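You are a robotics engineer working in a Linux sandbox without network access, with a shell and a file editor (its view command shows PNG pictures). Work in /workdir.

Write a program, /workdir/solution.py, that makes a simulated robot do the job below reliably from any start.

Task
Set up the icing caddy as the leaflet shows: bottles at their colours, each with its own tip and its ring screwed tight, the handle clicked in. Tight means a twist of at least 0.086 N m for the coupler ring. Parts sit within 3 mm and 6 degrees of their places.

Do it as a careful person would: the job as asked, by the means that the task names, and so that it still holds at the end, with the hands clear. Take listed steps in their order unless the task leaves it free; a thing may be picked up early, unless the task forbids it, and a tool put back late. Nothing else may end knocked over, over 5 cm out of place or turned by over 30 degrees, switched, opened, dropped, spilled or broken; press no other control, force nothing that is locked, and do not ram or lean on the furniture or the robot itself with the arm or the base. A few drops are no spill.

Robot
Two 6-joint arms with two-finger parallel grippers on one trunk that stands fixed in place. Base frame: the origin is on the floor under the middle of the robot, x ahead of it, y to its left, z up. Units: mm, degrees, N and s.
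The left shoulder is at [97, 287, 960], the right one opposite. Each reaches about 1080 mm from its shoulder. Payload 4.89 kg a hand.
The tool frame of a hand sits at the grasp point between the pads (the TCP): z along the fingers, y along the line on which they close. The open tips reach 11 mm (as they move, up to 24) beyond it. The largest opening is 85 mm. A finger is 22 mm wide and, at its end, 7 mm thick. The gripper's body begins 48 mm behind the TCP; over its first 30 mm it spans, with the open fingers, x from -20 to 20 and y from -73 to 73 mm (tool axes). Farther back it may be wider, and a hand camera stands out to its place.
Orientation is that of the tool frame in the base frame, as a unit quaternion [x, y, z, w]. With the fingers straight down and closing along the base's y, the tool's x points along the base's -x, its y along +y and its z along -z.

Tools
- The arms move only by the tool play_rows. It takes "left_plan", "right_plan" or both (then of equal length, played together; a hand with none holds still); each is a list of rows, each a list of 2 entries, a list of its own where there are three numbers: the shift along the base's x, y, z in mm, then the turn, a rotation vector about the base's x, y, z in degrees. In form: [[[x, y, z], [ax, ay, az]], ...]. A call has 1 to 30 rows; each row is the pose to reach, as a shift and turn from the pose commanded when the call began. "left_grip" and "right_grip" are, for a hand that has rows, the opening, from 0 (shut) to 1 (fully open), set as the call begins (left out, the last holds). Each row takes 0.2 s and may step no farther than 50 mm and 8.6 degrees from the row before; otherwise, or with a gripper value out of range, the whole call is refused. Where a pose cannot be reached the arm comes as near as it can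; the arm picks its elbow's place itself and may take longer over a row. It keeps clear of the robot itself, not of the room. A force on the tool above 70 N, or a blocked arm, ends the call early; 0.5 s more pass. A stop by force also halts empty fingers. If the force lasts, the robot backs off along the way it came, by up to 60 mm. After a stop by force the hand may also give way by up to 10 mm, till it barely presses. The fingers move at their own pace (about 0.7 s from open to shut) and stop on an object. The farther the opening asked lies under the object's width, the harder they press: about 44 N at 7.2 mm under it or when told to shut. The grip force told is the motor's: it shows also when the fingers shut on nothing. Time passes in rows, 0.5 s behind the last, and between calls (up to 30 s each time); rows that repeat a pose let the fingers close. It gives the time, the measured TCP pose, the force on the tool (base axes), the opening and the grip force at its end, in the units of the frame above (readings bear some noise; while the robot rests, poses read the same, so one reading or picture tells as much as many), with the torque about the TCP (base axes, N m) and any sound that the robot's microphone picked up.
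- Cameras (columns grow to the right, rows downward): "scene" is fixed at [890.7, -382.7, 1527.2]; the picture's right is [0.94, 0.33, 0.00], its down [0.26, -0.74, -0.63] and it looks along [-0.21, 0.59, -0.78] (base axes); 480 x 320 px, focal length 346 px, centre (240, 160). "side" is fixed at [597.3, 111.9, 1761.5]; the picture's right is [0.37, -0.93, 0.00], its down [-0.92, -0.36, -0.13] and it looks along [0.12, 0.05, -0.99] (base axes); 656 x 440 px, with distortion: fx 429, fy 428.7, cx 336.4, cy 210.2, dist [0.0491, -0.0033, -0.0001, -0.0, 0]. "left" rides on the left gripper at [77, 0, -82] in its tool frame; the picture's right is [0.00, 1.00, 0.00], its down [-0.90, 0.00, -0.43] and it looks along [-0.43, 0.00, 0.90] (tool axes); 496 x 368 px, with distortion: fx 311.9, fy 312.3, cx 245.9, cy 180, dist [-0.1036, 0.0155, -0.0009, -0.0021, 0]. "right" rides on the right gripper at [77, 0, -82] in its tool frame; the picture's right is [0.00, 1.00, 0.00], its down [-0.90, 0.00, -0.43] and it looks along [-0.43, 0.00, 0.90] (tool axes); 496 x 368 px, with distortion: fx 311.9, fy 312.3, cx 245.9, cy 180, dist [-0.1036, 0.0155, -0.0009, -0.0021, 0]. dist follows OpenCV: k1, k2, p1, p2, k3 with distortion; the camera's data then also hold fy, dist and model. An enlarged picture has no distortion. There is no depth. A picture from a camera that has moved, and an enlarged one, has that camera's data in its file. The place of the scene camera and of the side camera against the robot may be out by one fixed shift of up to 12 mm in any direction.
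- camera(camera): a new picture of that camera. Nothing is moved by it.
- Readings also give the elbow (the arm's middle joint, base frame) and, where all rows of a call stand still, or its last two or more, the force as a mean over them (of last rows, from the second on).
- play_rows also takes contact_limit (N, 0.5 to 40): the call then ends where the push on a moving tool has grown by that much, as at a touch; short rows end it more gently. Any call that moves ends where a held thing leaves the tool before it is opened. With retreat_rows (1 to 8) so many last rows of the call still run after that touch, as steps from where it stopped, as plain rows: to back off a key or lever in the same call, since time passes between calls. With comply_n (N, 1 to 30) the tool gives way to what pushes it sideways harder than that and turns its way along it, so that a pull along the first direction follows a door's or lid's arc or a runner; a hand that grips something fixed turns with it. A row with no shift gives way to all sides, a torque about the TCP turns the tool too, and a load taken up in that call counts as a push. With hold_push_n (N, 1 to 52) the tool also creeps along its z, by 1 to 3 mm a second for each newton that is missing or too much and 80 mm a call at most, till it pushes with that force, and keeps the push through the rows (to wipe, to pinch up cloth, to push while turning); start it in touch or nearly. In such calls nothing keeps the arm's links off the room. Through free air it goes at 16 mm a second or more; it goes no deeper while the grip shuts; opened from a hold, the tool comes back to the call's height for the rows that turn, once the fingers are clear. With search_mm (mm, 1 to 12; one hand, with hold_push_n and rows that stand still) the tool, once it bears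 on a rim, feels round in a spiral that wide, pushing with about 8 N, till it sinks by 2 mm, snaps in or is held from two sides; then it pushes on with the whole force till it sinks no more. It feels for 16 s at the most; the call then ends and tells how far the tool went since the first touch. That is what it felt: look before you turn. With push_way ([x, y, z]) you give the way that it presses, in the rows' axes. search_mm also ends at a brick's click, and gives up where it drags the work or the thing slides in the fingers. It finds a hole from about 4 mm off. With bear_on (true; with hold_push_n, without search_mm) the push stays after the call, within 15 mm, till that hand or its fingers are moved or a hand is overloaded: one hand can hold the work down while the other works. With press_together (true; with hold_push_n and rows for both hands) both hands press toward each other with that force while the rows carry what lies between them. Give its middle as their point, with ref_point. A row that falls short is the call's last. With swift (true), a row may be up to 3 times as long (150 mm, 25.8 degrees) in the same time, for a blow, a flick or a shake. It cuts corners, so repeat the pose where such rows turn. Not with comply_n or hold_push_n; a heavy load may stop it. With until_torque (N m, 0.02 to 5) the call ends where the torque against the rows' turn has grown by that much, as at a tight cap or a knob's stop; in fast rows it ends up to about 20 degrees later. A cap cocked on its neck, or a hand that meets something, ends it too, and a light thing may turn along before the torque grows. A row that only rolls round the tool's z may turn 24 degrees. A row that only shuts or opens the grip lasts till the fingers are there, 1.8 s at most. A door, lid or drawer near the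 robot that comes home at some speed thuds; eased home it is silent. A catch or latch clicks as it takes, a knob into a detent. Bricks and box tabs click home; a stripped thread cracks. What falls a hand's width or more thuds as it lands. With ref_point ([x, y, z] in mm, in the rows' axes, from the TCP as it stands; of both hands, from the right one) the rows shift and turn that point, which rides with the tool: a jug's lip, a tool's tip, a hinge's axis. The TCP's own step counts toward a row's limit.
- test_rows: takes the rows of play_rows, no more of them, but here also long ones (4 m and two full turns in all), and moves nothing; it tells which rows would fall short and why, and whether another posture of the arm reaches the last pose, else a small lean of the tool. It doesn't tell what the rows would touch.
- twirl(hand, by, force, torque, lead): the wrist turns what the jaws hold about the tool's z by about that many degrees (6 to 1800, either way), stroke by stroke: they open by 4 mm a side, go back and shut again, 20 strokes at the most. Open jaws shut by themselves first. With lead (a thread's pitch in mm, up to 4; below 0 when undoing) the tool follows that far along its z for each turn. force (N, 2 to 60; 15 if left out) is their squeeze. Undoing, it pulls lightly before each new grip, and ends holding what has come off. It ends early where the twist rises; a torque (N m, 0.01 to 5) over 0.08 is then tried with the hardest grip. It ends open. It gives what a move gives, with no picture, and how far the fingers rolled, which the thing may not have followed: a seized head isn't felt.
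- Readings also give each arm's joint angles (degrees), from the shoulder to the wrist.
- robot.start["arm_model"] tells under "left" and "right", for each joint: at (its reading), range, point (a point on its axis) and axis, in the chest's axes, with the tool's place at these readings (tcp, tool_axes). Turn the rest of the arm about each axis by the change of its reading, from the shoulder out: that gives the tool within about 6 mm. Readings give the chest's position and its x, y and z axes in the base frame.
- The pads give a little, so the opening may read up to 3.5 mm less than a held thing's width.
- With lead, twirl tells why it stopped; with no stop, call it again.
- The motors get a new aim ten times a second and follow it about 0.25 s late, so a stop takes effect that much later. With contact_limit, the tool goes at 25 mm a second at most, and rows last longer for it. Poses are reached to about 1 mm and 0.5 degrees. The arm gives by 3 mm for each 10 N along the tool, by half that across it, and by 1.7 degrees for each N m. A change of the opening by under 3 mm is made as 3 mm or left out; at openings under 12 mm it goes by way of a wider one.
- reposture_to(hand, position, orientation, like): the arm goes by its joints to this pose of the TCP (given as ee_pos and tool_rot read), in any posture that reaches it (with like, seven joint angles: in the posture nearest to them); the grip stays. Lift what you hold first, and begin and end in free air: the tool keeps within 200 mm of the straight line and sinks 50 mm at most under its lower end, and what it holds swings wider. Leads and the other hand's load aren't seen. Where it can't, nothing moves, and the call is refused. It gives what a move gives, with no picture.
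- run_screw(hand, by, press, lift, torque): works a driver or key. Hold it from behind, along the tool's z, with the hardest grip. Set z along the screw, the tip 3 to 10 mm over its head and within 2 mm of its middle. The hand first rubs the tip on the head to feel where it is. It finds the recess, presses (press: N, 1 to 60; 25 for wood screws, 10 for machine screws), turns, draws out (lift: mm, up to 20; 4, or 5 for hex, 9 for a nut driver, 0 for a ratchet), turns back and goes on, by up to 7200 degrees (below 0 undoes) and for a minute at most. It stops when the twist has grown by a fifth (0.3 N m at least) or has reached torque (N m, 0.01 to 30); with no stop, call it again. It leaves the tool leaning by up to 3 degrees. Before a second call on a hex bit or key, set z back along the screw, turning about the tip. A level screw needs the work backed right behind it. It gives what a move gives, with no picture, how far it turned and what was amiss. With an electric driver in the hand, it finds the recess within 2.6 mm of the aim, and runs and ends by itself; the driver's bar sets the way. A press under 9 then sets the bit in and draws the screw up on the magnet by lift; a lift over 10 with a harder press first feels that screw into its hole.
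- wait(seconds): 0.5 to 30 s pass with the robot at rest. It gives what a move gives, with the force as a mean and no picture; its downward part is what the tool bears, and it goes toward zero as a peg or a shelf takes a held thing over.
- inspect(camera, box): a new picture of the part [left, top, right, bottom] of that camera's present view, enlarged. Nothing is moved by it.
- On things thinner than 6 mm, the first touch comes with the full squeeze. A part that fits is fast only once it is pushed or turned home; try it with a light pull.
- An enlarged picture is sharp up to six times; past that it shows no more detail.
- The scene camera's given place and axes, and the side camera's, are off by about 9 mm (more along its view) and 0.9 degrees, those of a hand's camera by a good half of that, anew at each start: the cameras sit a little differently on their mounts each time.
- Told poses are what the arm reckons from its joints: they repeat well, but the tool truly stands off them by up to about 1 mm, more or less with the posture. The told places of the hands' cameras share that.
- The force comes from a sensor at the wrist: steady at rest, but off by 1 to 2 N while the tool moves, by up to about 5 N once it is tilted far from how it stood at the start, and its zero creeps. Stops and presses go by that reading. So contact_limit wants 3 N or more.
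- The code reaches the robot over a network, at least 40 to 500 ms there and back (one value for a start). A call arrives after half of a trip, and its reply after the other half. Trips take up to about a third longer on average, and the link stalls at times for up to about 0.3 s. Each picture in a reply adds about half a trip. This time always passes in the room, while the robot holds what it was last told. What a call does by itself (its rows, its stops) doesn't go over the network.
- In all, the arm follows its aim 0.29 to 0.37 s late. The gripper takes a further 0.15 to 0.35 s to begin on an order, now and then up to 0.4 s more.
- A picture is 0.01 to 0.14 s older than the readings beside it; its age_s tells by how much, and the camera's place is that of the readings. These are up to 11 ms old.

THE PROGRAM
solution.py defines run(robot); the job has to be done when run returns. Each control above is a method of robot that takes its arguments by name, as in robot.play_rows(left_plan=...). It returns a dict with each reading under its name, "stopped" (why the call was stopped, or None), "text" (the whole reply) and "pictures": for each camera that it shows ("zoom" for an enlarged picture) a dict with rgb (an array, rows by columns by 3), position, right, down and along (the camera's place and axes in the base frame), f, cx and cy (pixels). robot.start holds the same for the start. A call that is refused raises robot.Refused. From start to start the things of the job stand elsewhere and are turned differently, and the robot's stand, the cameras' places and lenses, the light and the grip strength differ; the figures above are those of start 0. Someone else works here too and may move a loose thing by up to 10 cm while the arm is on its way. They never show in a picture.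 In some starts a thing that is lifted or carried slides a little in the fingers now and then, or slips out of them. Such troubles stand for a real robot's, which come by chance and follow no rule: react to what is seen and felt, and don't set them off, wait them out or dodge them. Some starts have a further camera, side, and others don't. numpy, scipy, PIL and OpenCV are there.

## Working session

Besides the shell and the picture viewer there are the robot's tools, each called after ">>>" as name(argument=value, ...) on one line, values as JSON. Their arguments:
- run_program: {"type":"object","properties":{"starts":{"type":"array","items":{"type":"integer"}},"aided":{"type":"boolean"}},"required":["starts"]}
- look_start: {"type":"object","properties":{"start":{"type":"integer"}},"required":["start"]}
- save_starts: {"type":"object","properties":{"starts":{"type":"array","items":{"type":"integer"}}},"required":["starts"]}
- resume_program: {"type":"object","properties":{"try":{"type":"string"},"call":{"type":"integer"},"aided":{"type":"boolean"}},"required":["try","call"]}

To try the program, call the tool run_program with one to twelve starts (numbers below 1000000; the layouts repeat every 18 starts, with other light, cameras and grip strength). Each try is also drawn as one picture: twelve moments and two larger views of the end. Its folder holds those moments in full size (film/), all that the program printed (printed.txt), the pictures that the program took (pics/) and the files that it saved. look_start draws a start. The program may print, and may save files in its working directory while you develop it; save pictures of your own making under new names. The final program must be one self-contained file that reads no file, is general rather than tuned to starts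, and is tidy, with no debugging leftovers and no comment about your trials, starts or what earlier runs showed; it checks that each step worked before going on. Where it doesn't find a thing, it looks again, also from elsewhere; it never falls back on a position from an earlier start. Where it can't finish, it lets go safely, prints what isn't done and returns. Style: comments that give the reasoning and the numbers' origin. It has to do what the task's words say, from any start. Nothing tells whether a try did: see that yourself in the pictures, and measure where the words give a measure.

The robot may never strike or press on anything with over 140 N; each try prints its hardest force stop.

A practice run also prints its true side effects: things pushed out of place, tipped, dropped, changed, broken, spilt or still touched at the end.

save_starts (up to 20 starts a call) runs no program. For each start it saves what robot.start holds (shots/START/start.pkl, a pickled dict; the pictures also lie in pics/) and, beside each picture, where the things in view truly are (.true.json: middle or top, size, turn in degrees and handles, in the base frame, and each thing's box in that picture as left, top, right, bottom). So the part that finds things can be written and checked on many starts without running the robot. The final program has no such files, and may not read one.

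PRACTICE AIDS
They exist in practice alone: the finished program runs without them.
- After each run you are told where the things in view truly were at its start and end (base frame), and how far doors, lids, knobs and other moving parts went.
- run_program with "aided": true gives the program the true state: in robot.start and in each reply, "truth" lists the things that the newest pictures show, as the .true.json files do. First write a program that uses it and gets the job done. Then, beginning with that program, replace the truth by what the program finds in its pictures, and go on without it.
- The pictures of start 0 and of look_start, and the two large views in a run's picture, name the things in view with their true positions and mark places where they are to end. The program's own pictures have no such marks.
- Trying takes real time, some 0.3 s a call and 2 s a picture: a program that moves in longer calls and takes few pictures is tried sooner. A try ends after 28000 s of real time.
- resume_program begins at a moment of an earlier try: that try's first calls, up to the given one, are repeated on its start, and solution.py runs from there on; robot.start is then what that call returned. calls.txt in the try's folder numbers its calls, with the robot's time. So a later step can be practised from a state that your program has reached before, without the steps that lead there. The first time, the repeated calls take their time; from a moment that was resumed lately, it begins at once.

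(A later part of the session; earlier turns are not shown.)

View /workdir/v/a.png

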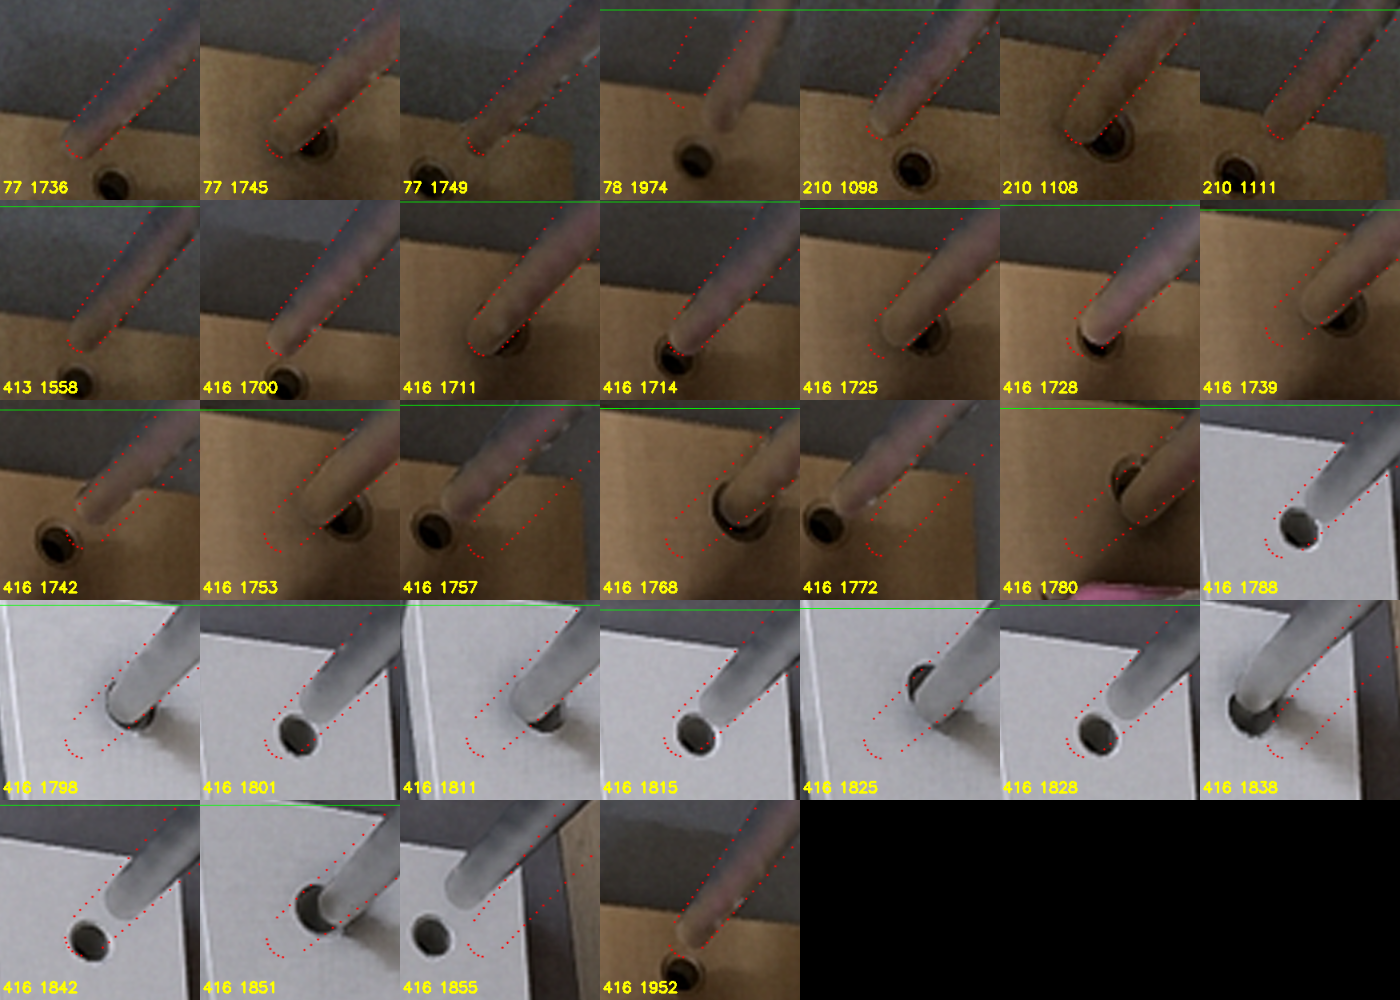

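```bash
cd /workdir && wc -l src/*.py && cat build.sh && cat src/p7_job.py
```

```text
   289 src/p1_shapes.py
   345 src/p2_view.py
   266 src/p3_find.py
   161 src/p4_arm.py
   302 src/p5_plan.py
   339 src/p6_bench.py
   349 src/p7_job.py
   142 src/z_dev.py
  2193 total
#!/bin/bash
# build.sh [final | "{'tip':1}"]
cd /workdir
python - "$1" <<'PY'
import glob,sys
parts=[open(f).read().strip('\n') for f in sorted(glob.glob('src/p*.py'))]
text='\n\n\n'.join(parts)+'\n'
if sys.argv[1]!='final': text+=open('src/z_dev.py').read().replace('{}#DROP',sys.argv[1] or '{}')
open('solution.py','w').write(text)
PY
python -c "import runpy; runpy.run_path('solution.py')" && wc -l solution.py
# ---------------------------------------------------------------------------------------------
# The job
# ---------------------------------------------------------------------------------------------

# How each shape goes in: from how high (mm), with what touch (N), and how high it may stay (mm).
# A ring near its thread may have caught it, and would take the bottle along if it were lifted again.
ENTRIES = {BOTTLE: (33, 8, 6), RING: (46, 4, 10), HANDLE: (26, 6, 8),
           **{shape: (15, 4, 3) for shape in TIPS.values()}}
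TIGHT = 0.16  # N m: about twice the 0.086 that the task asks, and half of what turns the loose caddy
TIGHT_ENOUGH = 0.112  # if the pads slip sooner: 0.086 and three tenths more for the sensor's error
MOST_SETBACKS, MOST_DETOURS = 24, 16  # about two for each of the ten parts, so that the work ends


def tip_of(bottle):
    return TIP_OF[bottle.split()[0]] + " tip"


class Job:
    """The steps of the work, and what is done so far."""

    def __init__(self, robot):
        self.left, self.right = Arm(robot, "left"), Arm(robot, "right")
        self.bench = Bench(self.left, self.right)
        self.tight = set()  # the rings that are screwed down
        self.detours = 0
        self.transfer = None  # the pick and place that is under way

    # Taking and putting

    def take(self, transfer):
        """Looks at the thing once more from just above, as it may have been moved, and lifts it."""
        arm, bench, grasp, name = transfer.arm, self.bench, transfer.grasp, transfer.thing.name
        bench.travel(arm, shift(0, 0, HOVER) @ transfer.tool, grasp.opening)
        thing = bench.refit(arm, name)
        tool = thing.pose @ inverse(transfer.thing.pose) @ transfer.tool
        self.come_down(arm, tool, name)
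        self.close_on(arm, thing, grasp.width)
        # Closing centres and squares the thing between the pads.
        short = (inverse(arm.pose) @ tool)[:3, 3] * (1, 0, 1)
        arm.load, self.transfer = thing.at(shift(short) @ inverse(grasp.pose)), transfer
        transfer.origin = arm.held.pose
        del bench.things[name]
        arm.go([shift(0, 0, HOVER) @ arm.pose], step=12)
        self.check_hold(arm)

    def come_down(self, arm, tool, name):
        """Straight down round the thing, feeling for 5 N; the force reads up to 2 N off in motion."""
        arm.go([shift(0, 0, HOVER - 10) @ tool], within=0.8)
        if not arm.feel(tool, 5):
            arm.go([tool], within=0.6)
        elif arm.pose[2, 3] < tool[2, 3] + 2.5:
            arm.go([shift(0, 0, 1.5) @ arm.pose])  # off the bench again
        else:
            raise Setback(f"the fingers met something on their way to the {name}")

    def close_on(self, arm, thing, width):
        """5 mm under the width gives some 25 N; the handle, pushed by friction alone, gets all."""
        arm.grip(0 if thing.shape is HANDLE else width - 5.5)
        if not -4 < arm.opening - width < 2.5 or arm.squeeze < 5:  # the pads give by up to 3.5 mm
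            raise Setback(f"the fingers didn't close on the {thing.name}")

    def check_hold(self, arm):
        """Emptied fingers go on to the opening that was asked, and there they stop squeezing."""
        if arm.squeeze < 5 or arm.opening < 5:
            raise Setback(f"the {arm.load.name} slipped out of the fingers")

    def measure_load(self, arm):
        """Looks how the load lies in the fingers now.

        Between flat pads a thing can only slide along them and swing about their line, and the
        handle can roll. A single picture tells little along its line of sight, so for the small
        parts each further freedom is believed only if it makes the outline fit clearly better.
        """
        self.check_hold(arm)
        held, (x, y, z) = arm.held, arm.pose[:3, :3].T
        views, down = [arm.picture(held, margin=15)], unit(y * y[2] - Z)
        sags = np.arange(-12, 18.1)
        sag = sags[np.argmax(matches(held, views, (), sags[:, None] * down, slack=0.6) - 0.003 * abs(sags))]
        sagged = held.at(shift(sag * down) @ held.pose)
        if held.shape is HANDLE:
            swung = fit(sagged, views, [(False, x), (False, z), (True, y)])
            along, grip = swung.pose[:3, 0], carry(swung.pose, GRIP_Z * Z)
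            options = [(0, swung.at(turn(along, roll, grip) @ swung.pose))
                       for roll in np.arange(-4, 4.1, 0.25)]
        else:
            sagged = fit(sagged, views, [(False, down)], reach=1.5)
            across = np.cross(y, unit(held.middle - views[0].pose[:3, 3]))
            options = [(0, held), (0.04, sagged), (0.14, fit(sagged, views, [(False, across), (True, y)]))]
        _, held = max(options, key=lambda option: match(option[1], views) - option[0])
        arm.load = held.at(inverse(arm.pose) @ held.pose)

    def aim(self, arm, goal, base):
        """The goal and the load's pose in the hand, both brought up to date from just above it."""
        bench = self.bench
        bench.travel(arm, shift(0, 0, HOVER) @ goal @ inverse(arm.load.pose))
        self.measure_load(arm)
        if base is None:
            return goal
        before = bench.things[base].pose
        if base == "caddy" or base != "rest" and bench.in_sight(arm, "caddy"):
            bench.refit(arm, "caddy", SWIVEL + RISE)
        if base != "caddy":
            bench.refit(arm, base)
        if arm.load.shape is RING:  # once the ring is on, a missing tip can't be added
            bench.refit(arm, tip_of(base))
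        return bench.things[base].pose @ inverse(before) @ goal

    def lower(self, arm, goal, entry, newtons):
        """Lowers the load, finely aimed from `entry` mm up, till it bears; returns how high it stayed."""
        tool = goal @ inverse(arm.load.pose)
        arm.go([shift(0, 0, HOVER - 10) @ tool], step=20)
        self.transfer.weight = arm.force[2]
        if not arm.feel(shift(0, 0, entry) @ tool, 8):
            arm.go([shift(0, 0, entry) @ tool], within=0.4)
            arm.feel(shift(0, 0, -6) @ tool, newtons, step=1.5)
        self.check_hold(arm)
        return arm.pose[2, 3] - tool[2, 3]

    def insert(self, arm, goal, base, entry, newtons, slack):
        """Lowers the load into its place. After each miss it looks again, then also tries aside."""
        aside = 3.5 if arm.load.shape is HANDLE else 1.5  # the legs' ends are far from the fingers
        for offset in aside * np.array([0 * X, 0 * X, X, -X, Y, -Y]):
            goal = self.aim(arm, goal, base)
            if self.lower(arm, shift(offset) @ goal, entry, newtons) < slack:
                return goal
            self.measure_load(arm)  # a load that has sagged on the way down bears early, too
            if arm.held.pose[2, 3] - goal[2, 3] < slack:
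                return goal
            arm.go([shift(0, 0, 20) @ arm.pose], step=8)
        raise Setback(f"the {arm.load.name} didn't go into its place")

    def release(self, arm, pose):
        thing, arm.load = arm.load.at(pose), None
        self.bench.things[thing.name] = thing
        arm.grip(release_opening(self.transfer.grasp))
        arm.go([shift(0, 0, HOVER) @ arm.pose], step=12)

    def set_down(self, arm, goal):
        """Leaves the load on the bench, or the handle in its rest."""
        if arm.load.shape is HANDLE:
            goal = self.insert(arm, goal, "rest", 36, 6, 5)
        else:
            self.lower(arm, self.aim(arm, goal, None), 20, 4)
        self.release(arm, goal)

    def seat(self, arm, goal):
        """Puts the load into its place, lets go and looks whether it has stayed there."""
        name, shape = arm.load.name, arm.load.shape
        goal = self.insert(arm, goal, SEATS[name][0], *ENTRIES[shape])
        if shape is HANDLE:
            self.click_in(arm)
        self.bench.fitted.add(name)
        self.release(arm, goal)
        if self.bench.in_sight(arm, "caddy"):
            self.bench.refit(arm, "caddy")
        self.bench.refit(arm, name)

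    def click_in(self, arm):
        """Pushes the handle home, tries it with a light pull and leaves it without strain.

        Push fits take up to 45 N, so the push ends at the click or at 55 N.
        """
        unloaded = self.transfer.weight
        for _ in range(2):
            for _ in range(20):  # the arm gives by 0.3 to 0.6 mm a newton, so a step adds 4 to 8 N
                if arm.nudge(shift(0, 0, -2.5)) or arm.heard or arm.force[2] - unloaded > 55:
                    break
            depth = arm.pose[2, 3]
            # 4 N lift a loose handle, but not the caddy with its bottles (10 N).
            while arm.force[2] - unloaded > -4 and arm.pose[2, 3] < depth + 8:
                arm.nudge(shift(0, 0, np.clip(0.25 * (arm.force[2] - unloaded + 5), 0.8, 5)))
            if arm.force[2] - unloaded <= -4:
                arm.nudge(shift(0, 0, -2))
                return
        raise Setback("the handle didn't click in")

    # Screwing a ring on

    def screw(self, name):
        """Turns the ring down its thread, stroke by stroke, until it is tight."""
        arm, bench, bottle = self.left, self.bench, SEATS[name][0]
        before = bench.things[name]
        tool = bench.mid_stroke(arm, before, [name, bottle, tip_of(bottle)])
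        bench.travel(arm, shift(0, 0, HOVER) @ tool, STROKE_OPENING)
        bench.refit(arm, "caddy", SWIVEL + RISE)
        ring = bench.refit(arm, name)
        tool, axis = shift(ring.middle - before.middle) @ tool, ring.pose[:3, 3]
        self.come_down(arm, tool, name)
        for stroke in range(11):  # the thread is two turns long, which is eight strokes
            arm.go(self.arc(arm, tool, axis, STROKE / 2, 5.5), within=0.6)
            self.close_on(arm, ring, RING_WIDTH)
            idle, start = arm.torque[2], arm.pose
            # The stop takes 0.35 s to act, so the rows get short before the ring can be home.
            stopped = arm.play(self.arc(arm, tool, axis, -STROKE / 2, 5 if stroke < 7 else 2, THREAD_PITCH),
                               until_torque=0.06)
            twist = self.tighten(arm, axis, idle) if stopped else 0.0
            sunk = shift(0, 0, THREAD_PITCH * rotation_vector(arm.pose @ inverse(start))[2] / 360)
            tool, bench.things[name] = sunk @ tool, ring.at(sunk @ bench.things[name].pose)
            arm.grip(STROKE_OPENING)
            if twist > TIGHT_ENOUGH:
                break
        arm.go(self.arc(arm, tool, axis, 0, 5.5))
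        arm.go([shift(0, 0, HOVER) @ arm.pose], step=12)
        # A ring that is cocked on its thread gets stiff too, but it stays high on the neck.
        home = bench.refit(arm, bottle).pose @ shift(0, 0, RING_HOME)
        bench.things[name] = ring.at(shift(0, 0, bench.things[name].pose[2, 3] - home[2, 3]) @ home)
        high = bench.refit(arm, name, RISE).pose[2, 3] - home[2, 3]
        if twist <= TIGHT_ENOUGH or high > THREAD_PITCH:
            raise Setback(f"the {name} didn't screw down")
        self.tight.add(name)
        print(f"The ring on the {bottle} is tight, at {twist:.2f} N m.")

    def arc(self, arm, tool, axis, to, step, lead=0.0):
        """Poses round the upright axis, from the arm's present turn against `tool` to another."""
        now = rotation_vector(arm.pose @ inverse(tool))[2]
        return [shift(0, 0, lead * (angle - now) / 360) @ turn(Z, angle, axis) @ tool
                for angle in np.linspace(now, to, int(abs(to - now) / step) + 2)[1:]]

    def tighten(self, arm, axis, idle):
        """Goes on in small steps till the standing twist is enough, eases off and returns that twist."""
        for _ in range(15):
            if arm.torque[2] - idle >= TIGHT:
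                break
            arm.nudge(turn(Z, -1.5, axis))
        twist = arm.torque[2] - idle
        for _ in range(4):  # the arm and the pads are wound up, and would jerk as the fingers open
            arm.nudge(turn(Z, 1, axis))
        return twist

    # Choosing how

    def ways_in(self, thing, goal):
        """The way straight into the part's place, if any. A hand that leans far sees little of that."""
        transfers = self.bench.plans(self.left, thing, [goal])
        for transfer in transfers:
            transfer.cost += 60 * (angle_between((transfer.goal @ transfer.grasp.pose)[:3, 2], -Z) > 51)
        return transfers

    def stances_for(self, thing):
        """The poses in which a detour may leave the part."""
        stances = headings(np.eye(4), 30, 90 if thing.shape is BOTTLE else 1)
        if thing.tilt > 30:
            stances += headings(LYING[thing.shape], 45)
        if thing.tilt > 30 and thing.shape in TIPS.values():
            # Set on its rim at 20 degrees, half of what topples it, a tip rights itself.
            stances += headings(resting(thing.shape, turn(Y, 20)), 45)
        return stances

    def detours_for(self, thing, goal):
        """First legs to a free spot, each at the cost of the whole way from there to the goal.

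        A part that can't be turned into any stance is moved as it is, and left to settle.
        """
        bench = self.bench
        spots = bench.free_spots(3, 0 * X, 0.05) + bench.free_spots(1, thing.middle, 0.4)
        for stances in self.stances_for(thing), headings(resting(thing.shape, thing.pose), 90):
            stops = [shift(spot) @ stance for spot in spots for stance in stances]
            transfers = bench.plans(self.left, thing, stops) + bench.plans(self.right, thing, stops)
            if transfers:
                break
        for transfer in transfers:
            onward = self.ways_in(thing.at(transfer.goal), goal)
            # With no way in yet, its top should face the robot, where the hand can lean over it.
            transfer.cost += onward[0].cost if onward else 200 + angle_between(transfer.goal[:3, 2], -X) / 5
            transfer.cost += (10 + 5 * (transfer.arm is self.right)
                              + np.linalg.norm(transfer.goal[:3, 3] - thing.middle) / 100)
        return transfers

    def bring(self, names):
        """Brings one of the parts to its place, or nearer to it.

        A way that costs under 25 has room all round and is taken at once; over 35, it is so tight or
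        so far out that it pays to set the part down elsewhere first.
        """
        bench = self.bench
        goals = {name: bench.seat_of(name) for name in names if name in bench.things}
        if not goals:
            raise Setback(f"the {names[0]} isn't in sight")
        direct = []
        for name, goal in goals.items():
            direct += self.ways_in(bench.things[name], goal)
            if direct and direct[-1].cost < 25:
                break
        options = list(direct)
        if min([transfer.cost for transfer in direct], default=np.inf) > 35 and self.detours < MOST_DETOURS:
            for name, goal in goals.items():
                options += self.detours_for(bench.things[name], goal) if name != "handle" else []
        if not options:
            raise Setback(f"no hand can get at the {name}")
        transfer = min(options, key=lambda transfer: transfer.cost)
        if not transfer.arm.eye.calibrated:
            bench.calibrate_right()
        self.take(transfer)
        if transfer in direct:
            self.seat(transfer.arm, transfer.goal)
        else:
            self.detours += 1
            self.set_down(transfer.arm, transfer.goal)
            bench.survey()

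    def left_to_do(self, names):
        return [name for name in names
                if name not in self.bench.fitted or name in RING_NAMES and name not in self.tight]

    def work(self):
        """Always goes on with the leaflet's first step that isn't complete."""
        self.bench.survey()
        while names := next(filter(None, map(self.left_to_do, STEPS)), None):
            placed = [name for name in names if name in self.bench.fitted]
            if placed:
                self.screw(placed[0])
            else:
                self.bring(names)

    def let_go(self, arm):
        """What the hand still holds goes back to where it was taken from; then the hand rises.

        Each stage is tried, whatever became of the one before.
        """
            if arm.load:
                self.check_hold(arm)
                self.set_down(arm, self.transfer.origin)
            if arm.load:  # with no way back, it is lowered onto whatever is under it
                self.check_hold(arm)
                arm.feel(shift(0, 0, self.bench.level - arm.pose[2, 3]) @ arm.pose, 5)
        arm.load = None
            if arm.squeeze > 3 or arm.opening < 10:
                arm.grip(arm.opening + 10)
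            self.bench.rise(arm)


def run(robot):
    job = Job(robot)
    for _ in range(MOST_SETBACKS):
        try:
            job.work()
            break
        except Exception as setback:  # whatever it was, no hand may be left holding something
            print(f"Setback: {setback}.")
            job.let_go(job.left)
            job.let_go(job.right)
    for arm in (job.left, job.right):
        with contextlib.suppress(Setback, robot.Refused):
            job.bench.park(arm)
    left_over = job.left_to_do(SEATS)
    print("Not done: " + ", ".join(left_over) + "." if left_over else "The caddy is set up.")
```

```bash
cd /workdir && cat t_h1.py && cat src/p1_shapes.py
```

```text
from dev import *
R=pickle.load(open('data/hcases.pkl','rb')); ims=[]
def swung(h,roll,pitch):
    g=GRIP_Z*Z
    return h.at(h.pose@turn(Y,pitch,g)@turn(X,roll,g))
def measure(held,v):
    views=[v]; x,y,z=v.tool[:3,:3].T
    held=fit(held,views,[(False,x),(False,z)])
    best=(0,0)
    for rolls,pitches in ((np.arange(-12,12.1,.6),(-3,-1.5,0,1.5,3)),(np.arange(-.6,.7,.2),np.arange(-1,1.1,.5))):
        opts=[(best[0]+r,best[1]+p) for r in rolls for p in pitches]
        sc=[match(swung(held,*o),views)-0.008*abs(o[1])-0.001*abs(o[0]) for o in opts]
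        best=opts[int(np.argmax(sc))]
    return swung(held,*best),best,max(sc)
for r in R:
    if not r['take']: continue
    (v,),_=tipcase(dict(r,views=[r['view']])); h0=Thing('handle',HANDLE,v.tool@r['nominal'])
    t0=time.time(); h,best,s=measure(h0,v)
    d=carry(inverse(h0.pose),carry(h.pose,(0,0,0)))
    print(r['tag'][4:],r['t'],np.round(best,1),round(s,2),'feet',d.round(1),f'{time.time()-t0:.1f}s')
    if abs(best[0])>1 or abs(best[1])>1:
        end=max((carry(h.pose,(s*LEG_X,0,4)) for s in (-1,1)),key=lambda p:v.shows(v.project(p))); px=v.project(end).astype(int)
        im=draw(v,[h],4); x,y=np.clip(px*4-(100,170),0,None); im=im[y:y+250,x:x+250].copy(); cv2.putText(im,f"{r['tag'][9:]} {r['t']}",(3,240),0,.6,(0,255,255),2); ims.append(cv2.resize(im,(200,200)))
cv2.imwrite('v/a.png',montage(ims,7))
"""Sets up the icing caddy as its leaflet shows: bottles, tips, rings, handle.

Everything is found with the cameras on the hands, which are first calibrated on the fingers and on
the caddy. Each thing has a measured model: its colours tell roughly where it is, its edges exactly.
The left arm does the work; the right one only hands over parts that the left can't take well.
Each step is checked by sight or touch. After a setback, such as a slip or a thing that was moved,
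the bench is surveyed again and the work goes on with the leaflet's first step that isn't complete.

Units are mm, degrees and N.
"""

import collections
import contextlib
import copy
import itertools

import cv2
import numpy as np
from scipy import ndimage
from scipy.spatial.distance import cdist
from scipy.spatial.transform import Rotation

X, Y, Z = np.eye(3)


# ---------------------------------------------------------------------------------------------
# Poses, as 4 x 4 matrices
# ---------------------------------------------------------------------------------------------

def unit(v):
    v = np.asarray(v, float)
    return v / np.maximum(np.linalg.norm(v, axis=-1, keepdims=True), 1e-9)


def frame(axes=np.eye(3), at=(0, 0, 0)):
    pose = np.eye(4)
    pose[:3, :3], pose[:3, 3] = axes, at
    return pose


def shift(*by):
    return frame(at=np.ravel(by))


def turn(axis, degrees, about=(0, 0, 0)):
    axes = Rotation.from_rotvec(unit(axis) * degrees, degrees=True).as_matrix()
    return frame(axes, about - axes @ about)


def inverse(pose):
    return frame(pose[:3, :3].T, -pose[:3, :3].T @ pose[:3, 3])


def carry(pose, points):
    """Points given in the pose's own frame, in the frame that the pose is given in."""
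    return np.asarray(points, float) @ pose[:3, :3].T + pose[:3, 3]


def rotation_vector(pose):
    return Rotation.from_matrix(pose[:3, :3]).as_rotvec(degrees=True)


def angle_between(a, b):
    return np.degrees(np.arccos(np.clip(np.sum(unit(a) * unit(b), -1), -1, 1)))


def wrap(degrees, period=360):
    return (degrees + period / 2) % period - period / 2


def lattice(*ranges):
    """Every combination of one value from each range, a row each."""
    return np.stack(np.meshgrid(*ranges, indexing="ij"), -1).reshape(-1, len(ranges)).astype(float)


# ---------------------------------------------------------------------------------------------
# Shapes. A solid tells how far points are from it (for clearance and for what hides what) and
# which edges a camera at `eye` may see of it, as points with tangents.
# ---------------------------------------------------------------------------------------------

def line(a, b, pitch):
    """Points along an edge; its very ends are left out, where other edges meet it."""
    a, b = np.asarray(a, float), np.asarray(b, float)
    n = max(1, int(np.linalg.norm(b - a) / pitch))
    share = (np.arange(n) + 1) / (n + 1)
    return a + share[:, None] * (b - a), np.tile(unit(b - a), (n, 1))


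def circle(centre, radius, pitch):
    angle = np.linspace(0, 2 * np.pi, max(10, int(2 * np.pi * radius / pitch)), endpoint=False)
    out = np.c_[np.cos(angle), np.sin(angle), 0 * angle]
    return centre + radius * out, np.cross(Z, out)


def rectangle(centre, half_u, half_v, pitch):
    corners = [np.add(centre, np.multiply(half_u, i) + np.multiply(half_v, j))
               for i, j in ((-1, -1), (1, -1), (1, 1), (-1, 1))]
    return [line(corners[k - 1], corners[k], pitch) for k in range(4)]


def flanks(a, b, radius, eye, pitch):
    """Both outlines of a round bar from a to b."""
    points, tangents = line(a, b, pitch)
    side = radius * unit(np.cross(tangents, eye - points))
    return [(points + side, tangents), (points - side, tangents)] if radius else [(points, tangents)]


class Block:
    def __init__(self, centre, size, rounding=0.0):
        self.centre, self.rounding = np.array(centre, float), rounding
        self.half = np.array(size) / 2 - rounding

    def distance(self, points):
        q = np.abs(points - self.centre) - self.half
        return np.linalg.norm(np.maximum(q, 0), axis=-1) + np.minimum(q.max(-1), 0) - self.rounding

    def edges(self, eye, pitch):
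        corners = lattice((-1, 1), (-1, 1), (-1, 1))
        return [edge for a, b in itertools.combinations(corners, 2) if np.sum(a != b) == 1
                for edge in flanks(self.centre + a * self.half, self.centre + b * self.half,
                                   self.rounding, eye, pitch)]


class Sheet(Block):
    """A block of which only the upper face is real; the depth stands for whatever props it up."""

    def edges(self, eye, pitch):
        return rectangle(self.centre + self.half * Z, self.half * X, self.half * Y, pitch)


class Bar:
    def __init__(self, a, b, radius):
        self.a, self.b, self.radius = np.array(a, float), np.array(b, float), radius

    def distance(self, points):
        along = self.b - self.a
        share = np.clip((points - self.a) @ along / (along @ along), 0, 1)
        return np.linalg.norm(points - self.a - share[..., None] * along, axis=-1) - self.radius

    def edges(self, eye, pitch):
        return flanks(self.a, self.b, self.radius, eye, pitch)


class Lathe:
    """A profile of (radius, height) pairs turned about an axis; `rims` are its sharp circles."""

    def __init__(self, profile, rims, pose=np.eye(4)):
        self.profile, self.rims, self.pose = np.array(profile, float), rims, pose
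        self.back = inverse(pose)

    def distance(self, points):
        local = carry(self.back, points)
        r, z = np.hypot(local[..., 0], local[..., 1]), local[..., 2]
        nearest, inside = np.full(r.shape, np.inf), np.zeros(r.shape, bool)
        for (r0, z0), (r1, z1) in zip(self.profile, self.profile[1:]):
            dr, dz = r1 - r0, z1 - z0
            share = np.clip(((r - r0) * dr + (z - z0) * dz) / (dr * dr + dz * dz), 0, 1)
            nearest = np.minimum(nearest, (r - r0 - share * dr) ** 2 + (z - z0 - share * dz) ** 2)
            if dz:
                inside ^= ((z0 > z) != (z1 > z)) & (r < r0 + (z - z0) * dr / dz)
        return np.where(inside, -1, 1) * np.sqrt(nearest)

    def edges(self, eye, pitch):
        eye = carry(self.back, eye)
        found = [circle(z * Z, r, pitch) for r, z in self.profile[list(self.rims)]]
        for (r0, z0), (r1, z1) in zip(self.profile, self.profile[1:]):
            if z1 - z0 < 3:
                continue
            # A cone's outline lies where its normal is square to the line of sight.
            cosine = (r0 + (r1 - r0) / (z1 - z0) * (eye[2] - z0)) / max(np.hypot(*eye[:2]), 1e-6)
            if abs(cosine) < 0.9:
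                for angle in np.arctan2(eye[1], eye[0]) + np.arccos(cosine) * np.array([-1, 1]):
                    out = np.array([np.cos(angle), np.sin(angle), 0])
                    found.append(line(r0 * out + z0 * Z, r1 * out + z1 * Z, pitch))
        return [(carry(self.pose, p), t @ self.pose[:3, :3].T) for p, t in found]


class Shape:
    """Solids, drawn edges (`marks`) and, as `bounds`, the corners of a box round it all."""

    def __init__(self, solids, low, high, pitch, marks=()):
        self.solids, self.pitch, self.marks = solids, pitch, list(marks)
        self.box = Block(np.add(low, high) / 2, np.subtract(high, low))
        self.bounds = lattice(*zip(low, high))

    def distance(self, points, exact_within=25):
        """Farther off than `exact_within`, the distance to the box will do and is much cheaper."""
        result = self.box.distance(points)
        near = result < exact_within
        if near.any() and self.solids:
            result[near] = np.min([solid.distance(points[near]) for solid in self.solids], 0)
        return result

    def edges(self, eye):
        found = self.marks + [edge for solid in self.solids for edge in solid.edges(eye, self.pitch)]
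        return np.vstack([p for p, _ in found]), np.vstack([t for _, t in found])


# The parts' dimensions, measured in enlarged pictures. Each frame's origin is under the part's middle.
POCKET_X = {"pink": 66.0, "green": 0.0, "blue": -66.0}  # caddy: x along it, y to the colour labels
CADDY_TOP, POCKET_FLOOR, LABEL_Y = 40.0, 12.0, 33.0
LEG_X, LEG_DEPTH = 113.0, 20.0      # the handle's legs and the caddy's holes for them
GRIP_Z, REST_FLOOR = 140.0, 4.0     # the wooden grip over the legs' ends; the ends in the rest
NECK_TOP, TIP_HEIGHT, RACK_TOP = 82.0, 34.0, 10.0
BODY_WIDTH, NECK_WIDTH, RING_WIDTH, TIP_WIDTH = 41.0, 25.0, 33.8, 17.5  # where the fingers take them
RING_STARTS, RING_HOME = 75.0, 69.0  # the ring's lower edge on the bottle: two turns apart
THREAD_PITCH = 3.0
TIP_OF = {"pink": "silver", "green": "gold", "blue": "black"}  # the leaflet's step 3

CADDY = Shape(
    [Block((0, 0, 22), (260, 84, 35))], (-130, -42, 0), (130, 42, 40), 5,
    [edge for x in POCKET_X.values()
     for edge in rectangle((x, LABEL_Y, 40.3), 20.1 * X, 6.6 * Y, 3)
     + rectangle((x, 42.1, 22.8), 20.2 * X, 9.9 * Z, 4)])
CADDY_OPENINGS = Shape(  # too faint to fit the caddy by, but not to be taken for a part
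    [], (-130, -42, 0), (130, 42, 40), 4,
    [edge for x in POCKET_X.values() for edge in rectangle((x, 0, CADDY_TOP), 23 * X, 23 * Y, 4)]
    + [circle((x, 0, CADDY_TOP), 5, 3) for x in (-LEG_X, LEG_X)])
BOTTLE = Shape(
    [Block((0, 0, 30.2), (41.2, 41.2, 60.4), 2.5),
     Lathe([(0, 55), (19.5, 55), (19.5, 60.6), (12.7, 68), (12.5, 81.7), (7.8, 81.7), (5.8, 91.3),
            (0, 91.3)], (2, 4, 6))],
    (-21, -21, 0), (21, 21, 91), 3)
RING = Shape(
    [Lathe([(13.4, 0), (17, 0), (17, 15.5), (15.6, 17.1), (9.75, 17.1), (9.75, 14), (13.4, 14),
            (13.4, 0)], (0, 1, 3, 4))],
    (-17, -17, 0), (17, 17, 17), 2.5)
TIPS = {name: Shape(
    [Lathe([(0, 0), (8.2, 0), (11.25, 0), (11.25, 1), (9.2, 1), (8.15, 12.8), (nose, 34.2), (0, 34.2)],
           (1, 2, 3, 4, 6))],
    (-11, -11, 0), (11, 11, 34), 2) for name, nose in (("silver", 2.0), ("gold", 5.7), ("black", 4.0))}
RACK = Shape(
    [Block((0, 0, 5), (150, 47.4, 10), 2.3)]
    + [Lathe([(0, 9), (6.6, 9), (4.5, 22), (0, 22)], (2,), shift(x, 0, 0)) for x in (-50, 0, 50)],
    (-75, -24, 0), (75, 24, 22), 4)
REST = Shape([Block((0, 0, 16.5), (270.4, 50.4, 33))], (-135, -25, 0), (135, 25, 34), 6)
LEAFLET = Shape([Sheet((0, 0, -20), (421, 300, 40))], (-210, -150, -40), (210, 150, 0), 10)
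LEAFLET_STANCE = shift(0, 0, 4) @ turn(X, 60.2) @ shift(0, 150, 0)  # it leans back from its lower edge
HANDLE = Shape(
    [Lathe([(0, -50), (9.5, -50), (10.9, -48), (10.9, 48), (9.5, 50), (0, 50)], (1, 4),
           shift(0, 0, GRIP_Z) @ turn(Y, 90)),
     Bar((-97, 0, GRIP_Z), (97, 0, GRIP_Z), 4)]
    + [Bar((s * x0, 0, z0), (s * x1, 0, z1), 4) for s in (-1, 1)
       for x0, z0, x1, z1 in ((LEG_X, 4, LEG_X, 123), (LEG_X, 123, 108, 135), (108, 135, 97, GRIP_Z))],
    (-118, -11, 0), (118, 11, 151), 5,
    [circle((x, 0, 1.7), 3.3, 1) for x in (-LEG_X, LEG_X)])  # the legs' round ends, as seen from above


def resting(shape, attitude):
    """The shape turned as in that pose, its middle over the origin and its lowest point on the ground."""
    pose = frame(attitude[:3, :3]) @ shift(-shape.box.centre)
    outline = carry(pose, shape.edges(carry(inverse(pose), 1e5 * Y))[0])
    return shift(0, 0, -outline[:, 2].min()) @ pose


def fallen_tip(shape):
    """A fallen tip lies on its flange and on its nose, or on its waist if that touches first."""
    flange, waist, nose = shape.solids[0].profile[[3, 5, 6]]
    slope = min((flange[0] - r) / (z - flange[1]) for r, z in (waist, nose))
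    return resting(shape, turn(Y, 90 + np.degrees(np.arctan(slope))))


LYING = {BOTTLE: resting(BOTTLE, turn(Y, 90)), RING: resting(RING, turn(Y, 90)),
         **{shape: fallen_tip(shape) for shape in TIPS.values()}}
RING_FLIPPED = resting(RING, turn(Y, 180))


class Thing:
    """A shape at a pose."""

    def __init__(self, name, shape, pose):
        self.name, self.shape, self.pose = name, shape, pose

    @property
    def middle(self):
        return carry(self.pose, self.shape.box.centre)

    @property
    def tilt(self):
        return angle_between(self.pose[:3, 2], Z)

    def at(self, pose):
        return Thing(self.name, self.shape, pose)

    def distance(self, points, exact_within=25):
        return self.shape.distance(carry(inverse(self.pose), points), exact_within)
```

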